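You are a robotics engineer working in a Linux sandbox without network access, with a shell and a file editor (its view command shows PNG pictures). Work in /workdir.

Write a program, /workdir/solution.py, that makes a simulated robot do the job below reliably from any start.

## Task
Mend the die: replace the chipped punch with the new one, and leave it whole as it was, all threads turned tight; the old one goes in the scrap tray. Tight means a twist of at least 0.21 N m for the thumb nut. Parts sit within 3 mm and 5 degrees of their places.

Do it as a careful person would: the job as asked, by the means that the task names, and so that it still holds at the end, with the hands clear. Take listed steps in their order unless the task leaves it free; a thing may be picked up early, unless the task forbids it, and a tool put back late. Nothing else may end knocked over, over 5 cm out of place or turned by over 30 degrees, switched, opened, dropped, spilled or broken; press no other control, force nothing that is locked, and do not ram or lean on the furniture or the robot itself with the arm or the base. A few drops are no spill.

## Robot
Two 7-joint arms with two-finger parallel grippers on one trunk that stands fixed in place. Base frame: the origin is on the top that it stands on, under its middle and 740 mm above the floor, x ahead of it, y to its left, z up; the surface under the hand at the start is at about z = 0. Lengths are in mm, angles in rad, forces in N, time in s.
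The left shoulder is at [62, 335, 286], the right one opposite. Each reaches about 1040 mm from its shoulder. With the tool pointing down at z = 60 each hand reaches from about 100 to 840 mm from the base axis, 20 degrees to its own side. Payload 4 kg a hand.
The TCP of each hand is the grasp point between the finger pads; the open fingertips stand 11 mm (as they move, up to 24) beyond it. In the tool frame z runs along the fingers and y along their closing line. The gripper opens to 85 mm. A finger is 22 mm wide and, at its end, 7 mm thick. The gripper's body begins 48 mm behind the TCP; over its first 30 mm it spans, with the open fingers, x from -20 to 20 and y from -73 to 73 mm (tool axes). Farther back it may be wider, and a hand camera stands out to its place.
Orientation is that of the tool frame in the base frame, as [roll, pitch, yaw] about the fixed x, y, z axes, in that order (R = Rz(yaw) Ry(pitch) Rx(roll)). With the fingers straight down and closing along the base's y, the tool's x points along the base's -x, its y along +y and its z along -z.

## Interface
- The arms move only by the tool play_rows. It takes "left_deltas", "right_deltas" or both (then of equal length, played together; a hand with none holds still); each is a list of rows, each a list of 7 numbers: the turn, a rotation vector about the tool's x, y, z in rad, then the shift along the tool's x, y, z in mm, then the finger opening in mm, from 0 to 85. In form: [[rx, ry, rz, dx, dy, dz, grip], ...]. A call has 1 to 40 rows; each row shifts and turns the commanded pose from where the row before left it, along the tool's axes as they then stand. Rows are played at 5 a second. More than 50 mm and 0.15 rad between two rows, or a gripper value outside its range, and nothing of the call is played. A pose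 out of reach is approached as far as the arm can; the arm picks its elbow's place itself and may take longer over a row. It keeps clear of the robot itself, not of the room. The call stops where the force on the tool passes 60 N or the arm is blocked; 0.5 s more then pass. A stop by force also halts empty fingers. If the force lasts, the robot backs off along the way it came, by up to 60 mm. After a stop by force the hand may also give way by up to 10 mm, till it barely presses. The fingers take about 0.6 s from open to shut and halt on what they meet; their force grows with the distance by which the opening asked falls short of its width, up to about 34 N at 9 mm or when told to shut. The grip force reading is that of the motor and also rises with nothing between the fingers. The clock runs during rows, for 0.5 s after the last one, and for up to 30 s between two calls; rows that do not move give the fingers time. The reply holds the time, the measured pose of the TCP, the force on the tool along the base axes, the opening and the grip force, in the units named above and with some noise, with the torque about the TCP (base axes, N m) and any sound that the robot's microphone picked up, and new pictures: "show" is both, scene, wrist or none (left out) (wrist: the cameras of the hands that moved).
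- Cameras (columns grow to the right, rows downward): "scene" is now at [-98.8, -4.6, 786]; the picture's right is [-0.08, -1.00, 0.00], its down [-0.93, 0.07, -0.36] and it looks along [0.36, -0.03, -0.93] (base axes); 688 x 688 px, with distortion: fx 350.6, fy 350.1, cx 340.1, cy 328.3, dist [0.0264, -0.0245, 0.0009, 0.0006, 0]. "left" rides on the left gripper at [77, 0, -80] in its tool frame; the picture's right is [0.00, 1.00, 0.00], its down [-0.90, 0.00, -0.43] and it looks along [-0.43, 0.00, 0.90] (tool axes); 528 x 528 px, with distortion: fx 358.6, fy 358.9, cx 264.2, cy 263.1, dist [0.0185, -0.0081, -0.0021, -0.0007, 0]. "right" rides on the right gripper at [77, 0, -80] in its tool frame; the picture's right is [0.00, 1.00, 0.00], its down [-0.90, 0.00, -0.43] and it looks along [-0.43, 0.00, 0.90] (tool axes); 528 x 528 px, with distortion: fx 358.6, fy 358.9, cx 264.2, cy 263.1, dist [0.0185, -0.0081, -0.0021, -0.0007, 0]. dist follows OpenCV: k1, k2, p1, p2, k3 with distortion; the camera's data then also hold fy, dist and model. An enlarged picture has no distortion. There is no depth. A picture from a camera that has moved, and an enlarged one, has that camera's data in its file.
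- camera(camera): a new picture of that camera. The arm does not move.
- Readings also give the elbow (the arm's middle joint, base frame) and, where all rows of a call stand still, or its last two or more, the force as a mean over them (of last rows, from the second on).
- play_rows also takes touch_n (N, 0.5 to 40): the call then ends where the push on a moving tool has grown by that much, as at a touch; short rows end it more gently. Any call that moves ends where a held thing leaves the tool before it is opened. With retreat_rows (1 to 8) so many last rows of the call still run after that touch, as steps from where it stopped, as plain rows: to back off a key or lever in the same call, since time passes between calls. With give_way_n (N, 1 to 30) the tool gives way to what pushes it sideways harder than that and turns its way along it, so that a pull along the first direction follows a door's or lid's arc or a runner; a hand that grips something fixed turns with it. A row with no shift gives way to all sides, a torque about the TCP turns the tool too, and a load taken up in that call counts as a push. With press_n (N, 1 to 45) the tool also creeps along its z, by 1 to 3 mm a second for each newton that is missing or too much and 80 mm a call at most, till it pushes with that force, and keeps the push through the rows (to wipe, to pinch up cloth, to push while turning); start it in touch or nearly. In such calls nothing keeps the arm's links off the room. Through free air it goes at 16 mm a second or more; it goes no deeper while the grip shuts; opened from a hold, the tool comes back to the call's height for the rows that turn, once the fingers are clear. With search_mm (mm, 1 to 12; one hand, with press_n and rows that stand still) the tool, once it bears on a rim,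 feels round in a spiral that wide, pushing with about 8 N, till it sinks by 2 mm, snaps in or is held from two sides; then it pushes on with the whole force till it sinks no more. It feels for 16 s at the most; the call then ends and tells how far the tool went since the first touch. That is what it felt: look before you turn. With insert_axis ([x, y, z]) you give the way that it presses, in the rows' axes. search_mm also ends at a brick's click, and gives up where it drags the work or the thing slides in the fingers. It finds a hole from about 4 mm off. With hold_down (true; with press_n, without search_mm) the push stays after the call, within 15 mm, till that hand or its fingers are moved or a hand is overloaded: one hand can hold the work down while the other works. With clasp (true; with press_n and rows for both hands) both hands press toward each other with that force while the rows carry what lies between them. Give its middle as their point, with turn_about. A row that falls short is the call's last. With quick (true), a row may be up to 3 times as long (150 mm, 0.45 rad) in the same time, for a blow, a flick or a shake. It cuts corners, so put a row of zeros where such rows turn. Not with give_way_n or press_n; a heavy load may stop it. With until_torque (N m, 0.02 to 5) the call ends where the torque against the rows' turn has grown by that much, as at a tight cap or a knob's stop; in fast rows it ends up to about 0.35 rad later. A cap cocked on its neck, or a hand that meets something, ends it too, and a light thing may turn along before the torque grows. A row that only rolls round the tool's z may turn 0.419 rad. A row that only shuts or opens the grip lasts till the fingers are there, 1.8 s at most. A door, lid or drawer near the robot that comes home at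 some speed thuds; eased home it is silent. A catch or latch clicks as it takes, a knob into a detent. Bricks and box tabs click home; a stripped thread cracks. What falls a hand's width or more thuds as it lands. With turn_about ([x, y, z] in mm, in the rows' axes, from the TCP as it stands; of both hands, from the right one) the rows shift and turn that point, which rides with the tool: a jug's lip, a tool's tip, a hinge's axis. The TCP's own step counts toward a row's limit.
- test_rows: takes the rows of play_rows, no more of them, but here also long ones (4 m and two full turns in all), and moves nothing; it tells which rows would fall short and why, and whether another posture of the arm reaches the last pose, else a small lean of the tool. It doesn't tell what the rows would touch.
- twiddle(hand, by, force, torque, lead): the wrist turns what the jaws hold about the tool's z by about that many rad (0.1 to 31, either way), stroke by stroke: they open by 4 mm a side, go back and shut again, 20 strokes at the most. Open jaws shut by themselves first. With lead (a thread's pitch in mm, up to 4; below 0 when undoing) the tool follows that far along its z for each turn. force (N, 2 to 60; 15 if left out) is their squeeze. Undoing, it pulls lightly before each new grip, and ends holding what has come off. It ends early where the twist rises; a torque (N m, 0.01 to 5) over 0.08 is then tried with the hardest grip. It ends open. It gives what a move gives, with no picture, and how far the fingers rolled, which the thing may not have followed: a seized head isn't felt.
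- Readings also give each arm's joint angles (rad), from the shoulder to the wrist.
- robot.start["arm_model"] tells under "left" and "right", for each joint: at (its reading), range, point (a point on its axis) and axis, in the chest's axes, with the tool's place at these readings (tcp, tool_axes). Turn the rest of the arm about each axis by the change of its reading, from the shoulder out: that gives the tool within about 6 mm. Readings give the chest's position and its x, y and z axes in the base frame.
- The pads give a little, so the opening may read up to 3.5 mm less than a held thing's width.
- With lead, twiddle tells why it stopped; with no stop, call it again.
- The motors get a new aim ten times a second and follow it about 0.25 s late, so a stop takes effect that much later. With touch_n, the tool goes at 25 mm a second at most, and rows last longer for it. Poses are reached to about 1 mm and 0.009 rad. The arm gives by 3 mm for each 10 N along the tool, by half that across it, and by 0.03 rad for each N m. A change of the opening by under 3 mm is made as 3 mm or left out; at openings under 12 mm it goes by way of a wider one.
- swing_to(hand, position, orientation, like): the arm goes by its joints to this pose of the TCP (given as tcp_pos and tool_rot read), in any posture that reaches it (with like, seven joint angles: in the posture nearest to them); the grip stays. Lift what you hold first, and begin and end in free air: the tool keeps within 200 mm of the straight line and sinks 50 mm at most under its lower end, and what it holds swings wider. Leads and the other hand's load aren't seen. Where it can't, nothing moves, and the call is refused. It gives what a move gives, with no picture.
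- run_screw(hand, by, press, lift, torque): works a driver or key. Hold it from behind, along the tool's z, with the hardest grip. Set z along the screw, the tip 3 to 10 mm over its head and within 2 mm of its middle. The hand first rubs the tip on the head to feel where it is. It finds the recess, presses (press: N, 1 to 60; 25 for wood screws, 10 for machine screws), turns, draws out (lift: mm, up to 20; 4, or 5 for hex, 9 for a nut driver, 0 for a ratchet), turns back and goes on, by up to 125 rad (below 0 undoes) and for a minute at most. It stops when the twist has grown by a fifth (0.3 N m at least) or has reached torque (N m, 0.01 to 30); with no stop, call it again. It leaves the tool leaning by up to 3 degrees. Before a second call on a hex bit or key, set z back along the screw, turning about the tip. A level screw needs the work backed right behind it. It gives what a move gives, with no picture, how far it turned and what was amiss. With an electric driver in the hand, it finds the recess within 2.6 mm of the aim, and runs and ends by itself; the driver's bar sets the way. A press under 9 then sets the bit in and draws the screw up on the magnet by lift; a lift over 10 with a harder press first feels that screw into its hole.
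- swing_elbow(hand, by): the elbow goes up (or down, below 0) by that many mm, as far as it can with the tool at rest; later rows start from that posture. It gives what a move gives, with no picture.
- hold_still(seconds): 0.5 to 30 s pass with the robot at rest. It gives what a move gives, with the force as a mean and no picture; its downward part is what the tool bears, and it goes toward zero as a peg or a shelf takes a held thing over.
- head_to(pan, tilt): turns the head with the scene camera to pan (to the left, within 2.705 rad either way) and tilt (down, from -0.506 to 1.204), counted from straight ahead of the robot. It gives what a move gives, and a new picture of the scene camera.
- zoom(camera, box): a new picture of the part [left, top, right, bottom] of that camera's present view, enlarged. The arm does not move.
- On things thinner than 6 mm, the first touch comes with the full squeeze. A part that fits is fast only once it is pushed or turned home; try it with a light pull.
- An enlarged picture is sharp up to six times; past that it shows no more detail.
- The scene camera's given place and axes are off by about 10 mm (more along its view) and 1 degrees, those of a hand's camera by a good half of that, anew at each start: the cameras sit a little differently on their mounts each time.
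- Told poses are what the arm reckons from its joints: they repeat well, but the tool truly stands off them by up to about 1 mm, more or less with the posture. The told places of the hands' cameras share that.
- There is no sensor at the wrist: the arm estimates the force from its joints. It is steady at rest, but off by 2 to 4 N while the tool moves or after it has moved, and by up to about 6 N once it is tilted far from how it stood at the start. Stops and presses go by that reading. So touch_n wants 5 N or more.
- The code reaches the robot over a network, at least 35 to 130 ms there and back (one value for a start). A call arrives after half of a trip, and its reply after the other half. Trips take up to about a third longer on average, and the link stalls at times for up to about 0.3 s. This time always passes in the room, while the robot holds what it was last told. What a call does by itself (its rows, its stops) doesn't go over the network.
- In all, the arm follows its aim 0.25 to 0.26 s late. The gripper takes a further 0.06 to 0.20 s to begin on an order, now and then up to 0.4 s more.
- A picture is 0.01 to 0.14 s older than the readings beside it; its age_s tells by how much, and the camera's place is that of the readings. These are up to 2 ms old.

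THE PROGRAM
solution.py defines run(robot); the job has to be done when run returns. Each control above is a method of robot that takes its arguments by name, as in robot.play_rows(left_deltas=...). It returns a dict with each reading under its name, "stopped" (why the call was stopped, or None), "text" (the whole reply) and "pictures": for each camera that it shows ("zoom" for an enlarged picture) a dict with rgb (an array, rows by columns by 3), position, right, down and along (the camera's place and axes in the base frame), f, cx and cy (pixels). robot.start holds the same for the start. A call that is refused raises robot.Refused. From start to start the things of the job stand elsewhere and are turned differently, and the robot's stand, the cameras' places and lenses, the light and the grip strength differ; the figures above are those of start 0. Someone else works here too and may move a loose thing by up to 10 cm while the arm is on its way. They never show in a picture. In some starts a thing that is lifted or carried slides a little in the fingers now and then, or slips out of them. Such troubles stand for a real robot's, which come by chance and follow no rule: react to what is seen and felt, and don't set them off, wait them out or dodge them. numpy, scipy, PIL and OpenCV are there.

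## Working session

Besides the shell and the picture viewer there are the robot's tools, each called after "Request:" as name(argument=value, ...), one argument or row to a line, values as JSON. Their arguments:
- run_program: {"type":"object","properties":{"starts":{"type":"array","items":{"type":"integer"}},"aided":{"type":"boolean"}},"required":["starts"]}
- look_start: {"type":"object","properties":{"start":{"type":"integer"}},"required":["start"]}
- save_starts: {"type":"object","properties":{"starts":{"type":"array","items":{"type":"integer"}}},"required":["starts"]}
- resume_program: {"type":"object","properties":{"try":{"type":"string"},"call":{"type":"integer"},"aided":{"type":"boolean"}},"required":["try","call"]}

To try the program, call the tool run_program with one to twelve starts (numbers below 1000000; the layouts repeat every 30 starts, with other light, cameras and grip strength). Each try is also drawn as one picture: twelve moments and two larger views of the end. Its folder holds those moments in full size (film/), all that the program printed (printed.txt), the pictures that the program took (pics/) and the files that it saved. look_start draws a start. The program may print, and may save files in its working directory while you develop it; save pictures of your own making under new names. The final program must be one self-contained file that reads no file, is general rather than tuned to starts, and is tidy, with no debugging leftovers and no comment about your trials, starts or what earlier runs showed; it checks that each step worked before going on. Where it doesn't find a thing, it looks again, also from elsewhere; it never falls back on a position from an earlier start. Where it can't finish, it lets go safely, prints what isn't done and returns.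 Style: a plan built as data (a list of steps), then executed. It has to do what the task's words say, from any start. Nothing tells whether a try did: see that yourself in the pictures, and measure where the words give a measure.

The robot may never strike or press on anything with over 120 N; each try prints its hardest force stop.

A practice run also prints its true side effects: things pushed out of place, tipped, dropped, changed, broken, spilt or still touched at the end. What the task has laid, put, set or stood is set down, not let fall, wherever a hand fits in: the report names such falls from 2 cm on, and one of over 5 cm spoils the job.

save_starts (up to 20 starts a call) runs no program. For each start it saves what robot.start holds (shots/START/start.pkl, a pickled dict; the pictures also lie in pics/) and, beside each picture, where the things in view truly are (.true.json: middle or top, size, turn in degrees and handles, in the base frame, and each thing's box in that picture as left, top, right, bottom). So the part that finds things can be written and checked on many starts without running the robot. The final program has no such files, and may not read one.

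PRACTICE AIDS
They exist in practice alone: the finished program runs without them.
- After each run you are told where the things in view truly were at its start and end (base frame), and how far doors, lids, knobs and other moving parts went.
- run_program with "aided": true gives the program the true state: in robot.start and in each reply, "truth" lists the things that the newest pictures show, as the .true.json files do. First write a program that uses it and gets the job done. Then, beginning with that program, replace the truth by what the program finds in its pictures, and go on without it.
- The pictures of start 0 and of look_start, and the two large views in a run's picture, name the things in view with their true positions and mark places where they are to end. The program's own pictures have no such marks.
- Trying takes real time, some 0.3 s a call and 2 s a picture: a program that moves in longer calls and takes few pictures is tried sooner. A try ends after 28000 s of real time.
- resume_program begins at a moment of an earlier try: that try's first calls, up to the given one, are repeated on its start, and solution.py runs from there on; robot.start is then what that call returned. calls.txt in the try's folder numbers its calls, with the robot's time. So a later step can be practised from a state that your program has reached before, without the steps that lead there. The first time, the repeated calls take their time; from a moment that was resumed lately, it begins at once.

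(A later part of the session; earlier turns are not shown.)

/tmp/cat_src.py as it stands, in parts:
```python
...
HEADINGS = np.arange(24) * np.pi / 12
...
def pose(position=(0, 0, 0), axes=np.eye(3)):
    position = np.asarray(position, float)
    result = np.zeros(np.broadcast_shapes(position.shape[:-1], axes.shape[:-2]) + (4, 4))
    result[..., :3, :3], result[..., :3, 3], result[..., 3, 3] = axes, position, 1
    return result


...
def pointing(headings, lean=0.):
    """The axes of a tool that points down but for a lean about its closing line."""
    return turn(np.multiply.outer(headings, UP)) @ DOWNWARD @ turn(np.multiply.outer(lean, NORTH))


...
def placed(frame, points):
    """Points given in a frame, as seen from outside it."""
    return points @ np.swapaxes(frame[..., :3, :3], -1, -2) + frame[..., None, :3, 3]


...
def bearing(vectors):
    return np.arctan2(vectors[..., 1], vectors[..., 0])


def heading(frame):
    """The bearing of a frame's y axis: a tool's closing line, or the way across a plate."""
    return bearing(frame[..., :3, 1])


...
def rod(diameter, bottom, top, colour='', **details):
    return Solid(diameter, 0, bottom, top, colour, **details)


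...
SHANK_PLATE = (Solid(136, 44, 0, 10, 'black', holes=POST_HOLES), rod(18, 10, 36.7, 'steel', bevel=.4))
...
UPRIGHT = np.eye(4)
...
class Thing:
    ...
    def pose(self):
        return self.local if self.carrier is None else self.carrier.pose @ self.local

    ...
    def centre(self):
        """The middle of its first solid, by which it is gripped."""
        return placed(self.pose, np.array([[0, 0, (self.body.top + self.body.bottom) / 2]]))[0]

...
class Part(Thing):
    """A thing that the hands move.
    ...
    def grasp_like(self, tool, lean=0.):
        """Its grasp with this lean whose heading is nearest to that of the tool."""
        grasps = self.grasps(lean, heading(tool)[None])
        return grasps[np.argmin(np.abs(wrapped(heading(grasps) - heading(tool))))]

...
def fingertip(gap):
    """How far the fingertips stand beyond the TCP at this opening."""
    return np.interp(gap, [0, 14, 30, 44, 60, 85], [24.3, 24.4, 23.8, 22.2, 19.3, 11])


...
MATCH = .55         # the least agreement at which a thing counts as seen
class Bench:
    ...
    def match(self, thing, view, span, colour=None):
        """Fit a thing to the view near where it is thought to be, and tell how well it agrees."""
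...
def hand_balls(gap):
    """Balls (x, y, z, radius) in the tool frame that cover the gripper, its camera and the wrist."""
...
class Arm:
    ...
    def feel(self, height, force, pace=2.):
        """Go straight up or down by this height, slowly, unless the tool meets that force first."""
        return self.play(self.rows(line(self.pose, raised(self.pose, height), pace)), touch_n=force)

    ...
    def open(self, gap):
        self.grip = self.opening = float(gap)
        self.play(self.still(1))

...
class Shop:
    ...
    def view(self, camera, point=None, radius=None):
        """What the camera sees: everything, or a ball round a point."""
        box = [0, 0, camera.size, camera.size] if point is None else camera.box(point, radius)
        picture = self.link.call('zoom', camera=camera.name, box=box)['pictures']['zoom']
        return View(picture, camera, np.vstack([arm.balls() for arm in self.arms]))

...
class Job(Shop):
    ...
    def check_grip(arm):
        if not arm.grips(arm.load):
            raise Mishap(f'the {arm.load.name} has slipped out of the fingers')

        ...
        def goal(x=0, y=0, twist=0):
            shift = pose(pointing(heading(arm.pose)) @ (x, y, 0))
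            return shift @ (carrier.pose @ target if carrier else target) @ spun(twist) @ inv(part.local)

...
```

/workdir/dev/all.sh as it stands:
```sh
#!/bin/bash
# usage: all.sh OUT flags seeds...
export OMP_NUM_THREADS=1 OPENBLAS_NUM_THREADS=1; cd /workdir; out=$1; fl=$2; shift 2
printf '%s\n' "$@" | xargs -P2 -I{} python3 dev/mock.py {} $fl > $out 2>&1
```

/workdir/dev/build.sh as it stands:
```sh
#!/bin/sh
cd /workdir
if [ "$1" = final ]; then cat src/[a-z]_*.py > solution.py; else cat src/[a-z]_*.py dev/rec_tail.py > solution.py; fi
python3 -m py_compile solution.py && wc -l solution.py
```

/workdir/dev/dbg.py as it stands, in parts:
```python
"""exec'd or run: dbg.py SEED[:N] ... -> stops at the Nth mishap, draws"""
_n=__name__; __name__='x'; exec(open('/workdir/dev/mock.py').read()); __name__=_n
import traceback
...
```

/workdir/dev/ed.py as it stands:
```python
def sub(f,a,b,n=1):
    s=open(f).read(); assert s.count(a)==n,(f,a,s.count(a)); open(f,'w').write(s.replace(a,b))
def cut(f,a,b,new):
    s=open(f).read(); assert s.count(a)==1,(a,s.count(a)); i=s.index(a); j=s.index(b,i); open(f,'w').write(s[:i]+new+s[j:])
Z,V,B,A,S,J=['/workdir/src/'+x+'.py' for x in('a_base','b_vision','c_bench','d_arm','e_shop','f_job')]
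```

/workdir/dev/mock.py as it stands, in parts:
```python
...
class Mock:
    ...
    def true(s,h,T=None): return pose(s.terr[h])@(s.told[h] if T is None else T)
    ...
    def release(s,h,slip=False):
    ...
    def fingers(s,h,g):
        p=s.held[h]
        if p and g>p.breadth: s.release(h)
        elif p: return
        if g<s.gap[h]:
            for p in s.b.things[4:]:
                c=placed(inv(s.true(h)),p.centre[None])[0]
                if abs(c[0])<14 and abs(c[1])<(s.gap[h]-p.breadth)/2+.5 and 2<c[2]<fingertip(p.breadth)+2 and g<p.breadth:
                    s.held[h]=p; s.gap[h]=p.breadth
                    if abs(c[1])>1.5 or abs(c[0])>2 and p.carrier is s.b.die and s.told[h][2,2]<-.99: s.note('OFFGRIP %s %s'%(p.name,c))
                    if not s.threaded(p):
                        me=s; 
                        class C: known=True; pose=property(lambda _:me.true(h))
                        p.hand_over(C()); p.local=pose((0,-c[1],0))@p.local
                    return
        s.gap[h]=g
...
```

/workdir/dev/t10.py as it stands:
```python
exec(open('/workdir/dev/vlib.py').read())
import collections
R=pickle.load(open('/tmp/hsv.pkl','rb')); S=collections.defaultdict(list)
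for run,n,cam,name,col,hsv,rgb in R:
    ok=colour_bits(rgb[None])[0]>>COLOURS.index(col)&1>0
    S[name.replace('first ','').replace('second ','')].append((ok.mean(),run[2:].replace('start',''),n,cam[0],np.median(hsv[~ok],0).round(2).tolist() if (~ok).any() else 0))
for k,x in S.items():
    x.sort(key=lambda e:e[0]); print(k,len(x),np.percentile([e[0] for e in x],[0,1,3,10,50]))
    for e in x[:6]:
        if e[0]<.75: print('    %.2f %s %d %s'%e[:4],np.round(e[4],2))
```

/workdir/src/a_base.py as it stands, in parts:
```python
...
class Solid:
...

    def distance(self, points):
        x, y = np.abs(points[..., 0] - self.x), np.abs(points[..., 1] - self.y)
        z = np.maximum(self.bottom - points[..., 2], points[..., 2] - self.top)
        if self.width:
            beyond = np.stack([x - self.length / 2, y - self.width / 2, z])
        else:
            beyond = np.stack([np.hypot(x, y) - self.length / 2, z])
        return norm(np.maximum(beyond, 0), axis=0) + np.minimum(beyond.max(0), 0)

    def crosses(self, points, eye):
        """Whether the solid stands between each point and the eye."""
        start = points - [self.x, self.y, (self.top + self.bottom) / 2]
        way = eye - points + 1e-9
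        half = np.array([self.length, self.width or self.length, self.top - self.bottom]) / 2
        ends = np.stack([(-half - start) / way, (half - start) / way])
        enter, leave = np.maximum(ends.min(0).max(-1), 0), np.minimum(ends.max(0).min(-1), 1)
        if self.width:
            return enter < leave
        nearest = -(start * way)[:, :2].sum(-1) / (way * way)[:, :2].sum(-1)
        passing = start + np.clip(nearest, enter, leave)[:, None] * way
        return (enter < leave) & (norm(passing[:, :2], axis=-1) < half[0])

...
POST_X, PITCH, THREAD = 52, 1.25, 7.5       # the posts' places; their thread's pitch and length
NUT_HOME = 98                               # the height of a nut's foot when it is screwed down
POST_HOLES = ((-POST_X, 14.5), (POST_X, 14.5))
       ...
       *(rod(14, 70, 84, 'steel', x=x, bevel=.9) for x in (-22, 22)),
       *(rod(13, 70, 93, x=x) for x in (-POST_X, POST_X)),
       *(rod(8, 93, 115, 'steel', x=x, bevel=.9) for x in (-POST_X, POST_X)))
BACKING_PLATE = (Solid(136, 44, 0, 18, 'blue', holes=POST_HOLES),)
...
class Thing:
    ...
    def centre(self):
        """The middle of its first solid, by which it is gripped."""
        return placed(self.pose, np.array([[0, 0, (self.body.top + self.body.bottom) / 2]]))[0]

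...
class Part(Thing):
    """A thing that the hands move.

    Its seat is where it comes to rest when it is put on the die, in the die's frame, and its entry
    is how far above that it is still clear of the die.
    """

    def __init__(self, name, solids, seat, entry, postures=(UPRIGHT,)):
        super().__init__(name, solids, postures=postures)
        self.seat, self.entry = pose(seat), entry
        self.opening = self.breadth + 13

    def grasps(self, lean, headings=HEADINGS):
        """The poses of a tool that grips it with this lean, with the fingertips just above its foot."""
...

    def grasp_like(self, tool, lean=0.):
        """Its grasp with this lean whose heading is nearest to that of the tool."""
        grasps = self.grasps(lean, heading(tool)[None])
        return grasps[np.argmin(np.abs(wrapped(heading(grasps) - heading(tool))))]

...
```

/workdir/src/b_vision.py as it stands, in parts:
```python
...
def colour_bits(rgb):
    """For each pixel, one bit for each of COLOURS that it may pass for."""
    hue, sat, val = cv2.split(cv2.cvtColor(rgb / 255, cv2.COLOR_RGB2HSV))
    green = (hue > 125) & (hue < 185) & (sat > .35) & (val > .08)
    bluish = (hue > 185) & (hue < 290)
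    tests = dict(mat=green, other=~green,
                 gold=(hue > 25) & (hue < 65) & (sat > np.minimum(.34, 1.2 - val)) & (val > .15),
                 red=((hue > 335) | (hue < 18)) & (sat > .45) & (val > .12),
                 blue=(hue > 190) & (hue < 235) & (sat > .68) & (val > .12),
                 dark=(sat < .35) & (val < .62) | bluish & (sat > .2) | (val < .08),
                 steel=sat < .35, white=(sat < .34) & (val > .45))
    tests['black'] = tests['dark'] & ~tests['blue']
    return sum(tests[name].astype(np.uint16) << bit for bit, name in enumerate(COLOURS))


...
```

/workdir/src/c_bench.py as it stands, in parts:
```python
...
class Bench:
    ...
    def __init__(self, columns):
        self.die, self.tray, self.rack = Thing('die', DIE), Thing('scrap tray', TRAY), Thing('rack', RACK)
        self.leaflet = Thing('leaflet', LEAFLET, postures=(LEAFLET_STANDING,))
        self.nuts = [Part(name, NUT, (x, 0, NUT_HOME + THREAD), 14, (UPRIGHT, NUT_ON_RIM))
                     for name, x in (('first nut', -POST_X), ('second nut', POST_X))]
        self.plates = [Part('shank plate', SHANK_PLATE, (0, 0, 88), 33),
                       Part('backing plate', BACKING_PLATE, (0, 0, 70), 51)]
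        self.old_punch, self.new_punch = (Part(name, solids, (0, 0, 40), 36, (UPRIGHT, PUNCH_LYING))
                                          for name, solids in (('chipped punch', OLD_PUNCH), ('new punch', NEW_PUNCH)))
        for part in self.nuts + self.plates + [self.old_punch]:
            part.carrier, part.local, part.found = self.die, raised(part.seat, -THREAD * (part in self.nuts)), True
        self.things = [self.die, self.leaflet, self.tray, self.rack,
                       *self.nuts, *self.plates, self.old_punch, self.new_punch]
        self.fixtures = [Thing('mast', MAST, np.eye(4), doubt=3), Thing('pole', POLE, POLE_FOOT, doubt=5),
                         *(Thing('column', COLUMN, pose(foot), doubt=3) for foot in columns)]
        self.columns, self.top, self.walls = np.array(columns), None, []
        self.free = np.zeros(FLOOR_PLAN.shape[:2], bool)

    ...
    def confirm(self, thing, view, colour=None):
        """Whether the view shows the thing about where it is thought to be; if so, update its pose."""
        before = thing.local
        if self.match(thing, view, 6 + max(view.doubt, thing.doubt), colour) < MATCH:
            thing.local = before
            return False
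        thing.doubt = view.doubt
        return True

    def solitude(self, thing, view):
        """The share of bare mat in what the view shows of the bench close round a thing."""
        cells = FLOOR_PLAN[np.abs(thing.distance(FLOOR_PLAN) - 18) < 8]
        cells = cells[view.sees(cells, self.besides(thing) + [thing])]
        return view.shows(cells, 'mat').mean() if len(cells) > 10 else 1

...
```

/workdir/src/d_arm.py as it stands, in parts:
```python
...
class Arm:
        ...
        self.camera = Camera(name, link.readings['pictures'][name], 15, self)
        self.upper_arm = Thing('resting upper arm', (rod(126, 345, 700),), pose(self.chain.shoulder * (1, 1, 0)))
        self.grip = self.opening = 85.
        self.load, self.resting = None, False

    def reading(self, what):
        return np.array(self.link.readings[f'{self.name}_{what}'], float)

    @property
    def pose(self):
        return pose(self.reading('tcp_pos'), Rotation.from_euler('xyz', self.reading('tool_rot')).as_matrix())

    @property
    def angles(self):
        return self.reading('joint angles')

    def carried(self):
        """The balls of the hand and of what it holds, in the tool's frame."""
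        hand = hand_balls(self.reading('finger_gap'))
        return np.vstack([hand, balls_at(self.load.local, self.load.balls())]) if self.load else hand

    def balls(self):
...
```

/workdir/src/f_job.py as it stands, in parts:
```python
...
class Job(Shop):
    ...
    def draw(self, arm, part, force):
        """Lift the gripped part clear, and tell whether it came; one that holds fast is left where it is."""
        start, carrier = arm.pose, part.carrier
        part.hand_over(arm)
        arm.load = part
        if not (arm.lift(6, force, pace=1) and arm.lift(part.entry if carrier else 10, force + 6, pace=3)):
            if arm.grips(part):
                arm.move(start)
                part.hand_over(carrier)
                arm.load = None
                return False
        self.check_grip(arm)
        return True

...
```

```bash
cd /workdir; grep -n "breadth\|\.body\b" src/a_base.py src/d_arm.py src/f_job.py src/e_shop.py dev/mock.py | cut -c1-170
```

```text
src/a_base.py:221:        self.name, self.solids, self.body = name, solids, solids[0]
src/a_base.py:244:        return placed(self.pose, np.array([[0, 0, (self.body.top + self.body.bottom) / 2]]))[0]
src/a_base.py:251:    def breadth(self):
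src/a_base.py:252:        return self.body.width or self.body.length
src/a_base.py:257:        return self.upright and not self.body.width
src/a_base.py:290:        self.opening = self.breadth + 13
src/a_base.py:294:        if self.body.width:
src/a_base.py:298:        height = self.body.top - self.body.bottom if self.upright else 14
src/a_base.py:299:        depth, sine = height / 2 - (2.1 if self.body.width else 1.6), np.sin(lean)
src/a_base.py:301:        return pose(self.centre, pointing(headings, lean)) @ pose((10 * sine, 0, depth - fingertip(self.breadth)))
src/a_base.py:310:        return where @ spun(HEADINGS) if where[2, 2] > .7 and not self.body.width else where[None]
src/a_base.py:314:        if self.body.width:
src/a_base.py:316:        if self.body.flanks:
src/d_arm.py:29:    return np.vstack([hand_balls(part.opening), hand_balls(part.breadth)])
src/d_arm.py:377:        return -5 < self.reading('finger_gap') - part.breadth < 3
src/f_job.py:32:        tops = placed(places, (part.body.top + 3) * UP[None])[:, 0]
src/f_job.py:91:        lift = (part.body.top - part.body.bottom if part.upright else part.breadth) + 14
src/f_job.py:149:        if part.body.width:
src/f_job.py:164:        if part.body.width:
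src/f_job.py:171:        drop = 9 if fitting and part.body.flanks else drop      # a punch that far in slides home by itself
src/e_shop.py:225:    sides = top.body.length, top.body.width
dev/mock.py:59:            pts=np.array([[-52,0,0],[52,0,0.]]) if p.body.width else np.zeros((1,3))
dev/mock.py:61:            if p.body.width: return p.seat[2,3] if e<1 or(e<3 and D[2,3]<92) else 93 if e<3 else 115
dev/mock.py:65:        low=0 if P[2,2]>.9 else 2.5 if p.body.flanks else 14.7
dev/mock.py:83:        if P[2,2]>.997 and not(slip and p.body.flanks) or not p.body.flanks or z>20: P=flat(*P[:2,3],yaw,z)
dev/mock.py:89:            if abs(z-p.seat[2,3])<.1: p.local=pose(p.seat[:3,3]+np.r_[s.rng.normal(0,.3,2),0]*(p not in s.h),spun(np.pi*(abs(wrapped(heading(p.local)-np.pi
dev/mock.py:95:        if p and g>p.breadth: s.release(h)
dev/mock.py:100:                if abs(c[0])<14 and abs(c[1])<(s.gap[h]-p.breadth)/2+.5 and 2<c[2]<fingertip(p.breadth)+2 and g<p.breadth:
dev/mock.py:101:                    s.held[h]=p; s.gap[h]=p.breadth
dev/mock.py:182:                    pts=placed(t.pose,grid(*(np.linspace(-.5,.5,5)*k for k in(t.body.length,t.breadth)),[10]))
dev/mock.py:201:        d=np.maximum(np.abs(e[0]+Z*d[...,0])-b.top.body.length/2,np.abs(e[1]+Z*d[...,1])-b.top.body.width/2)
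dev/mock.py:217:                if not t.upright and t.body.colour=='gold': col=(col[0],(130,105,12))
dev/mock.py:241:        b=s.b; bad=[p.name for p in b.plates+[b.new_punch] if p.carrier is not b.die or norm((p.local-p.seat)[:3,3])>2 or(p.body.width and p.local[0,0]<0)
```

```bash
cd /workdir; cat > /tmp/e.py <<'E'
exec(open('/workdir/dev/ed.py').read())
sub(Z,'"""The middle of its first solid, by which it is gripped."""','"""The middle of its first solid."""')
sub(Z,'''    def distance(self, points):
        x, y = np.abs''','''    @property
    def middle(self):
        return np.array([self.x, self.y, (self.top + self.bottom) / 2])

    def distance(self, points):
        x, y = np.abs''')
sub(Z,"start = points - [self.x, self.y, (self.top + self.bottom) / 2]","start = points - self.middle")
sub(Z,"return placed(self.pose, np.array([[0, 0, (self.body.top + self.body.bottom) / 2]]))[0]","return placed(self.pose, self.body.middle[None])[0]")
cut(Z,'''    is how far above that it is still clear of the die.
''','''    def grasp_like(''','''    is how far above that it is still clear of the die.  Its handle is the solid by which it is gripped.
    """

    def __init__(self, name, solids, seat, entry, postures=(UPRIGHT,), handle=0):
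        super().__init__(name, solids, postures=postures)
        self.seat, self.entry, self.handle = pose(seat), entry, solids[handle]
        self.girth = self.handle.width or self.handle.length
        self.opening = self.girth + 13

    @property
    def handle_height(self):
        return self.handle.top - self.handle.bottom if self.upright else self.girth

    def grasps(self, lean, headings=HEADINGS):
        """The poses of a tool that grips it with this lean, with the fingertips just above the handle's foot."""
        if self.body.width:
            headings = heading(self.pose) + np.array([0, np.pi])
        elif not self.upright:
            headings = bearing(self.pose[:3, 2]) + np.array([-np.pi / 2, np.pi / 2])
        depth, sine = .39 * (self.handle_height if self.upright else 14), np.sin(lean)
        depth = min(depth, (depth - (11 - 10 * abs(sine)) * abs(sine)) / np.cos(lean))
        middle = placed(self.pose, self.handle.middle[None])[0]
        return pose(middle, pointing(headings, lean)) @ pose((10 * sine, 0, depth - fingertip(self.girth)))

''')
sub(A,'hand_balls(part.breadth)','hand_balls(part.girth)')
sub(A,"- part.breadth < 3","- part.girth < 3")
sub(J,"lift = (part.body.top - part.body.bottom if part.upright else part.breadth) + 14","lift = part.handle_height + 14")
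sub(B,"Part('shank plate', SHANK_PLATE, (0, 0, 88), 33)","Part('shank plate', SHANK_PLATE, (0, 0, 88), 33, handle=1)")
# colours
sub(V,"& (sat > .68) & (val > .12)","& (sat > np.minimum(.68, 1.35 - val)) & (val > .12)")
sub(V,"| bluish & (sat > .2) | (val < .08),","| bluish & (sat > .2) | ~green & (val < .15),")
cut(B,'''        before = thing.local
        if self.match(thing, view, 6 + max''','''    def solitude''','''        before, tests = thing.local, [(colour, MATCH)]
        if not colour and max(view.doubt, thing.doubt) < 2:
            tests.append(('other', .8))         # in a glare or a shadow, its edges alone have to do
        for shade, least in tests:
            if self.match(thing, view, 6 + max(view.doubt, thing.doubt), shade) > least:
                thing.doubt = view.doubt
                return True
            thing.local = before
        return False

''')
# push on
sub(Z,'''NUT_HOME = 98 ''','''SHOULDER = 93                               # the height at which the posts narrow to their studs
NUT_HOME = 98 ''')
sub(Z,"*(rod(13, 70, 93, x=x)","*(rod(13, 70, SHOULDER, x=x)")
sub(Z,"*(rod(8, 93, 115,","*(rod(8, SHOULDER, 115,")
sub(J,'''            self.check_grip(arm)
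            if touched and''','''            if fitting and part.body.width and arm.pose[2, 3] > goal()[2, 3] + 2 and part.pose[2, 3] < SHOULDER - 3:
                touched = arm.feel(goal()[2, 3] - 8 - arm.pose[2, 3], 10)       # the plate only rubs on the posts
            self.check_grip(arm)
            if touched and''')
M='/workdir/dev/mock.py'
sub(M,"if p and g>p.breadth: s.release(h)","if p and g>p.girth: s.release(h)")
sub(M,"c=placed(inv(s.true(h)),p.centre[None])[0]\n                if abs(c[0])<14 and abs(c[1])<(s.gap[h]-p.breadth)/2+.5 and 2<c[2]<fingertip(p.breadth)+2 and g<p.breadth:","c=placed(inv(s.true(h))@p.pose,p.handle.middle[None])[0]\n                if abs(c[0])<14 and abs(c[1])<(s.gap[h]-p.girth)/2+.5 and 2<c[2]<fingertip(p.girth)+2 and g<p.girth:")
sub(M,"s.gap[h]=p.breadth","s.gap[h]=p.girth")
E
python /tmp/e.py; dev/build.sh; export OMP_NUM_THREADS=1 OPENBLAS_NUM_THREADS=1; python dev/t10.py; time dev/all.sh /tmp/all0.txt -t0 14 2 11 13 23 0 1 3; cut -c1-260 /tmp/all0.txt
```

```text
1874 solution.py
die 989 [0.6  0.91 1.   1.   1.  ]
    0.60 8_60 327 l [225.81   0.07   0.73]
    0.70 9_90 329 l [35.44  0.08  0.82]
scrap tray 326 [0.75 0.84 0.91 0.97 1.  ]
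nut 1456 [0.   0.57 1.   1.   1.  ]
    0.00 6_44 36 s [39.04  0.31  0.86]
    0.14 6_35 38 s [217.31   0.26   0.31]
    0.14 9_92 36 s [202.15   0.66   0.23]
    0.29 8_75 30 s [186.03   0.13   0.2 ]
    0.43 6_44 12 s [38.93  0.31  0.86]
    0.43 7_50 28 s [110.03   0.25   0.24]
shank plate 500 [0.75 0.78 0.86 0.95 1.  ]
new punch 238 [0.   0.46 0.84 1.   1.  ]
    0.00 8_70 324 r [90.62  0.99  0.33]
    0.14 8_63 381 l [42.21  0.99  0.14]
    0.43 9_103 336 r [105.83   0.86   0.3 ]
    0.50 9_101 350 r [74.34  0.55  0.37]
    0.57 8_71 65 l [185.89   0.54   0.12]
    0.71 6_36 57 l [38.11  0.32  0.82]
backing plate 246 [0.75 0.93 1.   1.   1.  ]
chipped punch 200 [0.14 0.85 0.86 1.   1.  ]
    0.14 7_41 341 r [269.09   0.04   0.56]
    0.50 9_113 442 r [6.91 0.7  0.05]
rack 188 [0.65 0.82 0.86 1.   1.  ]
    0.65 8_73 20 l [157.13   0.18   0.22]
2 ok [] t 1496 real 77 {'zoom': 164, 'swing': 98, 'test': 52, 'play': 643} [] []
14 ok [] t 1406 real 81 {'zoom': 165, 'swing': 92, 'test': 49, 'play': 604} [(658, 'LOADHIT new punch rack')] []
11 ok [] t 1270 real 71 {'zoom': 139, 'swing': 104, 'test': 56, 'play': 435} [] []
13 ok [] t 1294 real 71 {'zoom': 139, 'swing': 111, 'test': 56, 'play': 432} [] []
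23 ok [] t 1430 real 69 {'zoom': 162, 'swing': 91, 'test': 54, 'play': 609} [(1166, 'blocked second nut')] []
0 ok [] t 1278 real 70 {'zoom': 139, 'play': 435, 'swing': 103, 'test': 56} [] []
1 ok [] t 1178 real 65 {'zoom': 139, 'swing': 70, 'test': 55, 'play': 428} [] []
3 ok [] t 1190 real 67 {'zoom': 139, 'swing': 80, 'test': 56, 'play': 415} [] []
real	4m49.894s
user	9m23.666s
sys	0m2.133s
```

```bash
cd /workdir; export OMP_NUM_THREADS=1 OPENBLAS_NUM_THREADS=1; dev/all.sh /tmp/all3.txt -t3 $(seq 30 59); echo done
```

```text
Still running in the background as job /tmp/bash_jobs.1000/c25332ad6dd7 (pid 9290).
```

```bash
cd /workdir; cut -c1-260 /tmp/all3.txt; cat /tmp/bash_jobs.1000/c25332ad6dd7/rc 2>/dev/null; ps aux | grep mock | head
```

```text
30 ok [] t 1269 real 70 {'zoom': 138, 'play': 431, 'swing': 104, 'test': 57} [(73, 'moved scrap tray [-52.96  11.71]'), (388, 'slide first nut'), (392, 'slip out first nut'), (551, 'slide chipped punch'), (688, 'slide shank plate')] ['the right arm was stopped
31 ok [] t 1302 real 73 {'zoom': 152, 'swing': 92, 'test': 62, 'play': 444} [(29, 'moved new punch [51.   24.57]'), (599, 'slip out new punch'), (599, 'lies new punch'), (674, 'slide new punch')] ['the left arm was stopped: the held thing left']
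32 ok [] t 1222 real 75 {'zoom': 151, 'swing': 88, 'test': 54, 'play': 431} [(33, 'moved die [44.16 41.62]'), (223, 'slide first nut'), (394, 'slide second nut'), (473, 'slide backing plate'), (485, 'slip out backing plate'), (605, 'LOADHIT backing plate first
33 ok [] t 1205 real 76 {'zoom': 142, 'swing': 82, 'test': 57, 'play': 427} [(28, 'moved die [-13.9   49.31]'), (385, 'slip out second nut'), (409, 'slide shank plate'), (961, 'slide second nut'), (966, 'blocked second nut')] ['the left arm was stopped: the he
34 ok [] t 1297 real 79 {'zoom': 147, 'swing': 108, 'test': 60, 'play': 443} [(72, 'moved new punch [21.9  11.55]'), (223, 'slide second nut'), (391, 'slide first nut'), (427, 'slide shank plate'), (1019, 'slip out first nut')] ['the right arm was stopped: the
35 ok [] t 1304 real 80 {'zoom': 145, 'swing': 106, 'test': 59, 'play': 445} [(33, 'moved die [ 32.8  -65.67]'), (473, 'slide backing plate'), (1013, 'slip out second nut')] ['the right arm was stopped: the held thing left']
36 ok [] t 1314 real 74 {'zoom': 145, 'swing': 113, 'test': 59, 'play': 444} [(35, 'moved die [20.53 51.15]'), (232, 'slide second nut'), (668, 'slide backing plate'), (745, 'slip out second nut')] ['the right arm was stopped: the held thing left']
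37 ok [] t 1349 real 83 {'zoom': 163, 'swing': 75, 'test': 56, 'play': 550} [(25, 'moved die [-40.93  54.95]'), (481, 'slide shank plate'), (610, 'slip out chipped punch'), (610, 'lies chipped punch'), (648, 'slide chipped punch'), (696, 'slide new punch'), (8
39 ok [] t 1290 real 77 {'zoom': 149, 'swing': 100, 'test': 66, 'play': 422} [(28, 'moved die [47.04 -3.67]'), (420, 'slide second nut'), (513, 'slide backing plate'), (518, 'slip out backing plate'), (679, 'slide backing plate')] ['the views from the left han
40 ok [] t 1260 real 75 {'zoom': 151, 'swing': 75, 'test': 58, 'play': 465} [(62, 'moved new punch [ 57.39 -16.01]'), (215, 'slide first nut'), (420, 'slide shank plate'), (464, 'slide backing plate'), (549, 'slide chipped punch'), (719, 'slip out first nut'),
38 BAD ['shank plate', 'backing plate'] t 2011 real 297 {'zoom': 412, 'play': 311, 'swing': 509, 'test': 238} [(41, 'moved new punch [-53.18  51.11]'), (231, 'slide second nut'), (397, 'slide first nut'), (653, 'slip out backing plate')] ['the right arm was st
42 BAD ['shank plate', 'backing plate'] t 2659 real 285 {'zoom': 412, 'swing': 741, 'test': 272, 'play': 311} [(40, 'moved new punch [39.75 23.  ]'), (394, 'slide second nut'), (437, 'slide shank plate'), (522, 'slip out backing plate')] ['the left arm was sto
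43 BAD ['shank plate', 'backing plate'] t 762 real 317 {'zoom': 105, 'swing': 105, 'test': 48, 'play': 193} [(31, 'moved die [-14.55  14.91]'), (224, 'slide second nut'), (390, 'slide first nut'), (477, 'slide backing plate'), (629, 'slide new punch'), (676, '
41 BAD ['first nut'] t 1036 real 899 {'zoom': 131, 'swing': 114, 'test': 59, 'play': 318} [(71, 'moved scrap tray [-32.28  52.4 ]'), (393, 'slide first nut'), (393, 'slip out first nut'), (421, 'slide shank plate')] ['the left arm was stopped: the held thing l
agent     9295  0.0  0.0   3660  2380 ?        S    14:37   0:00 xargs -P2 -I{} python3 dev/mock.py {} -t3
agent     9647  0.0  0.0   4320  2672 ?        S    15:00   0:00 grep mock
```

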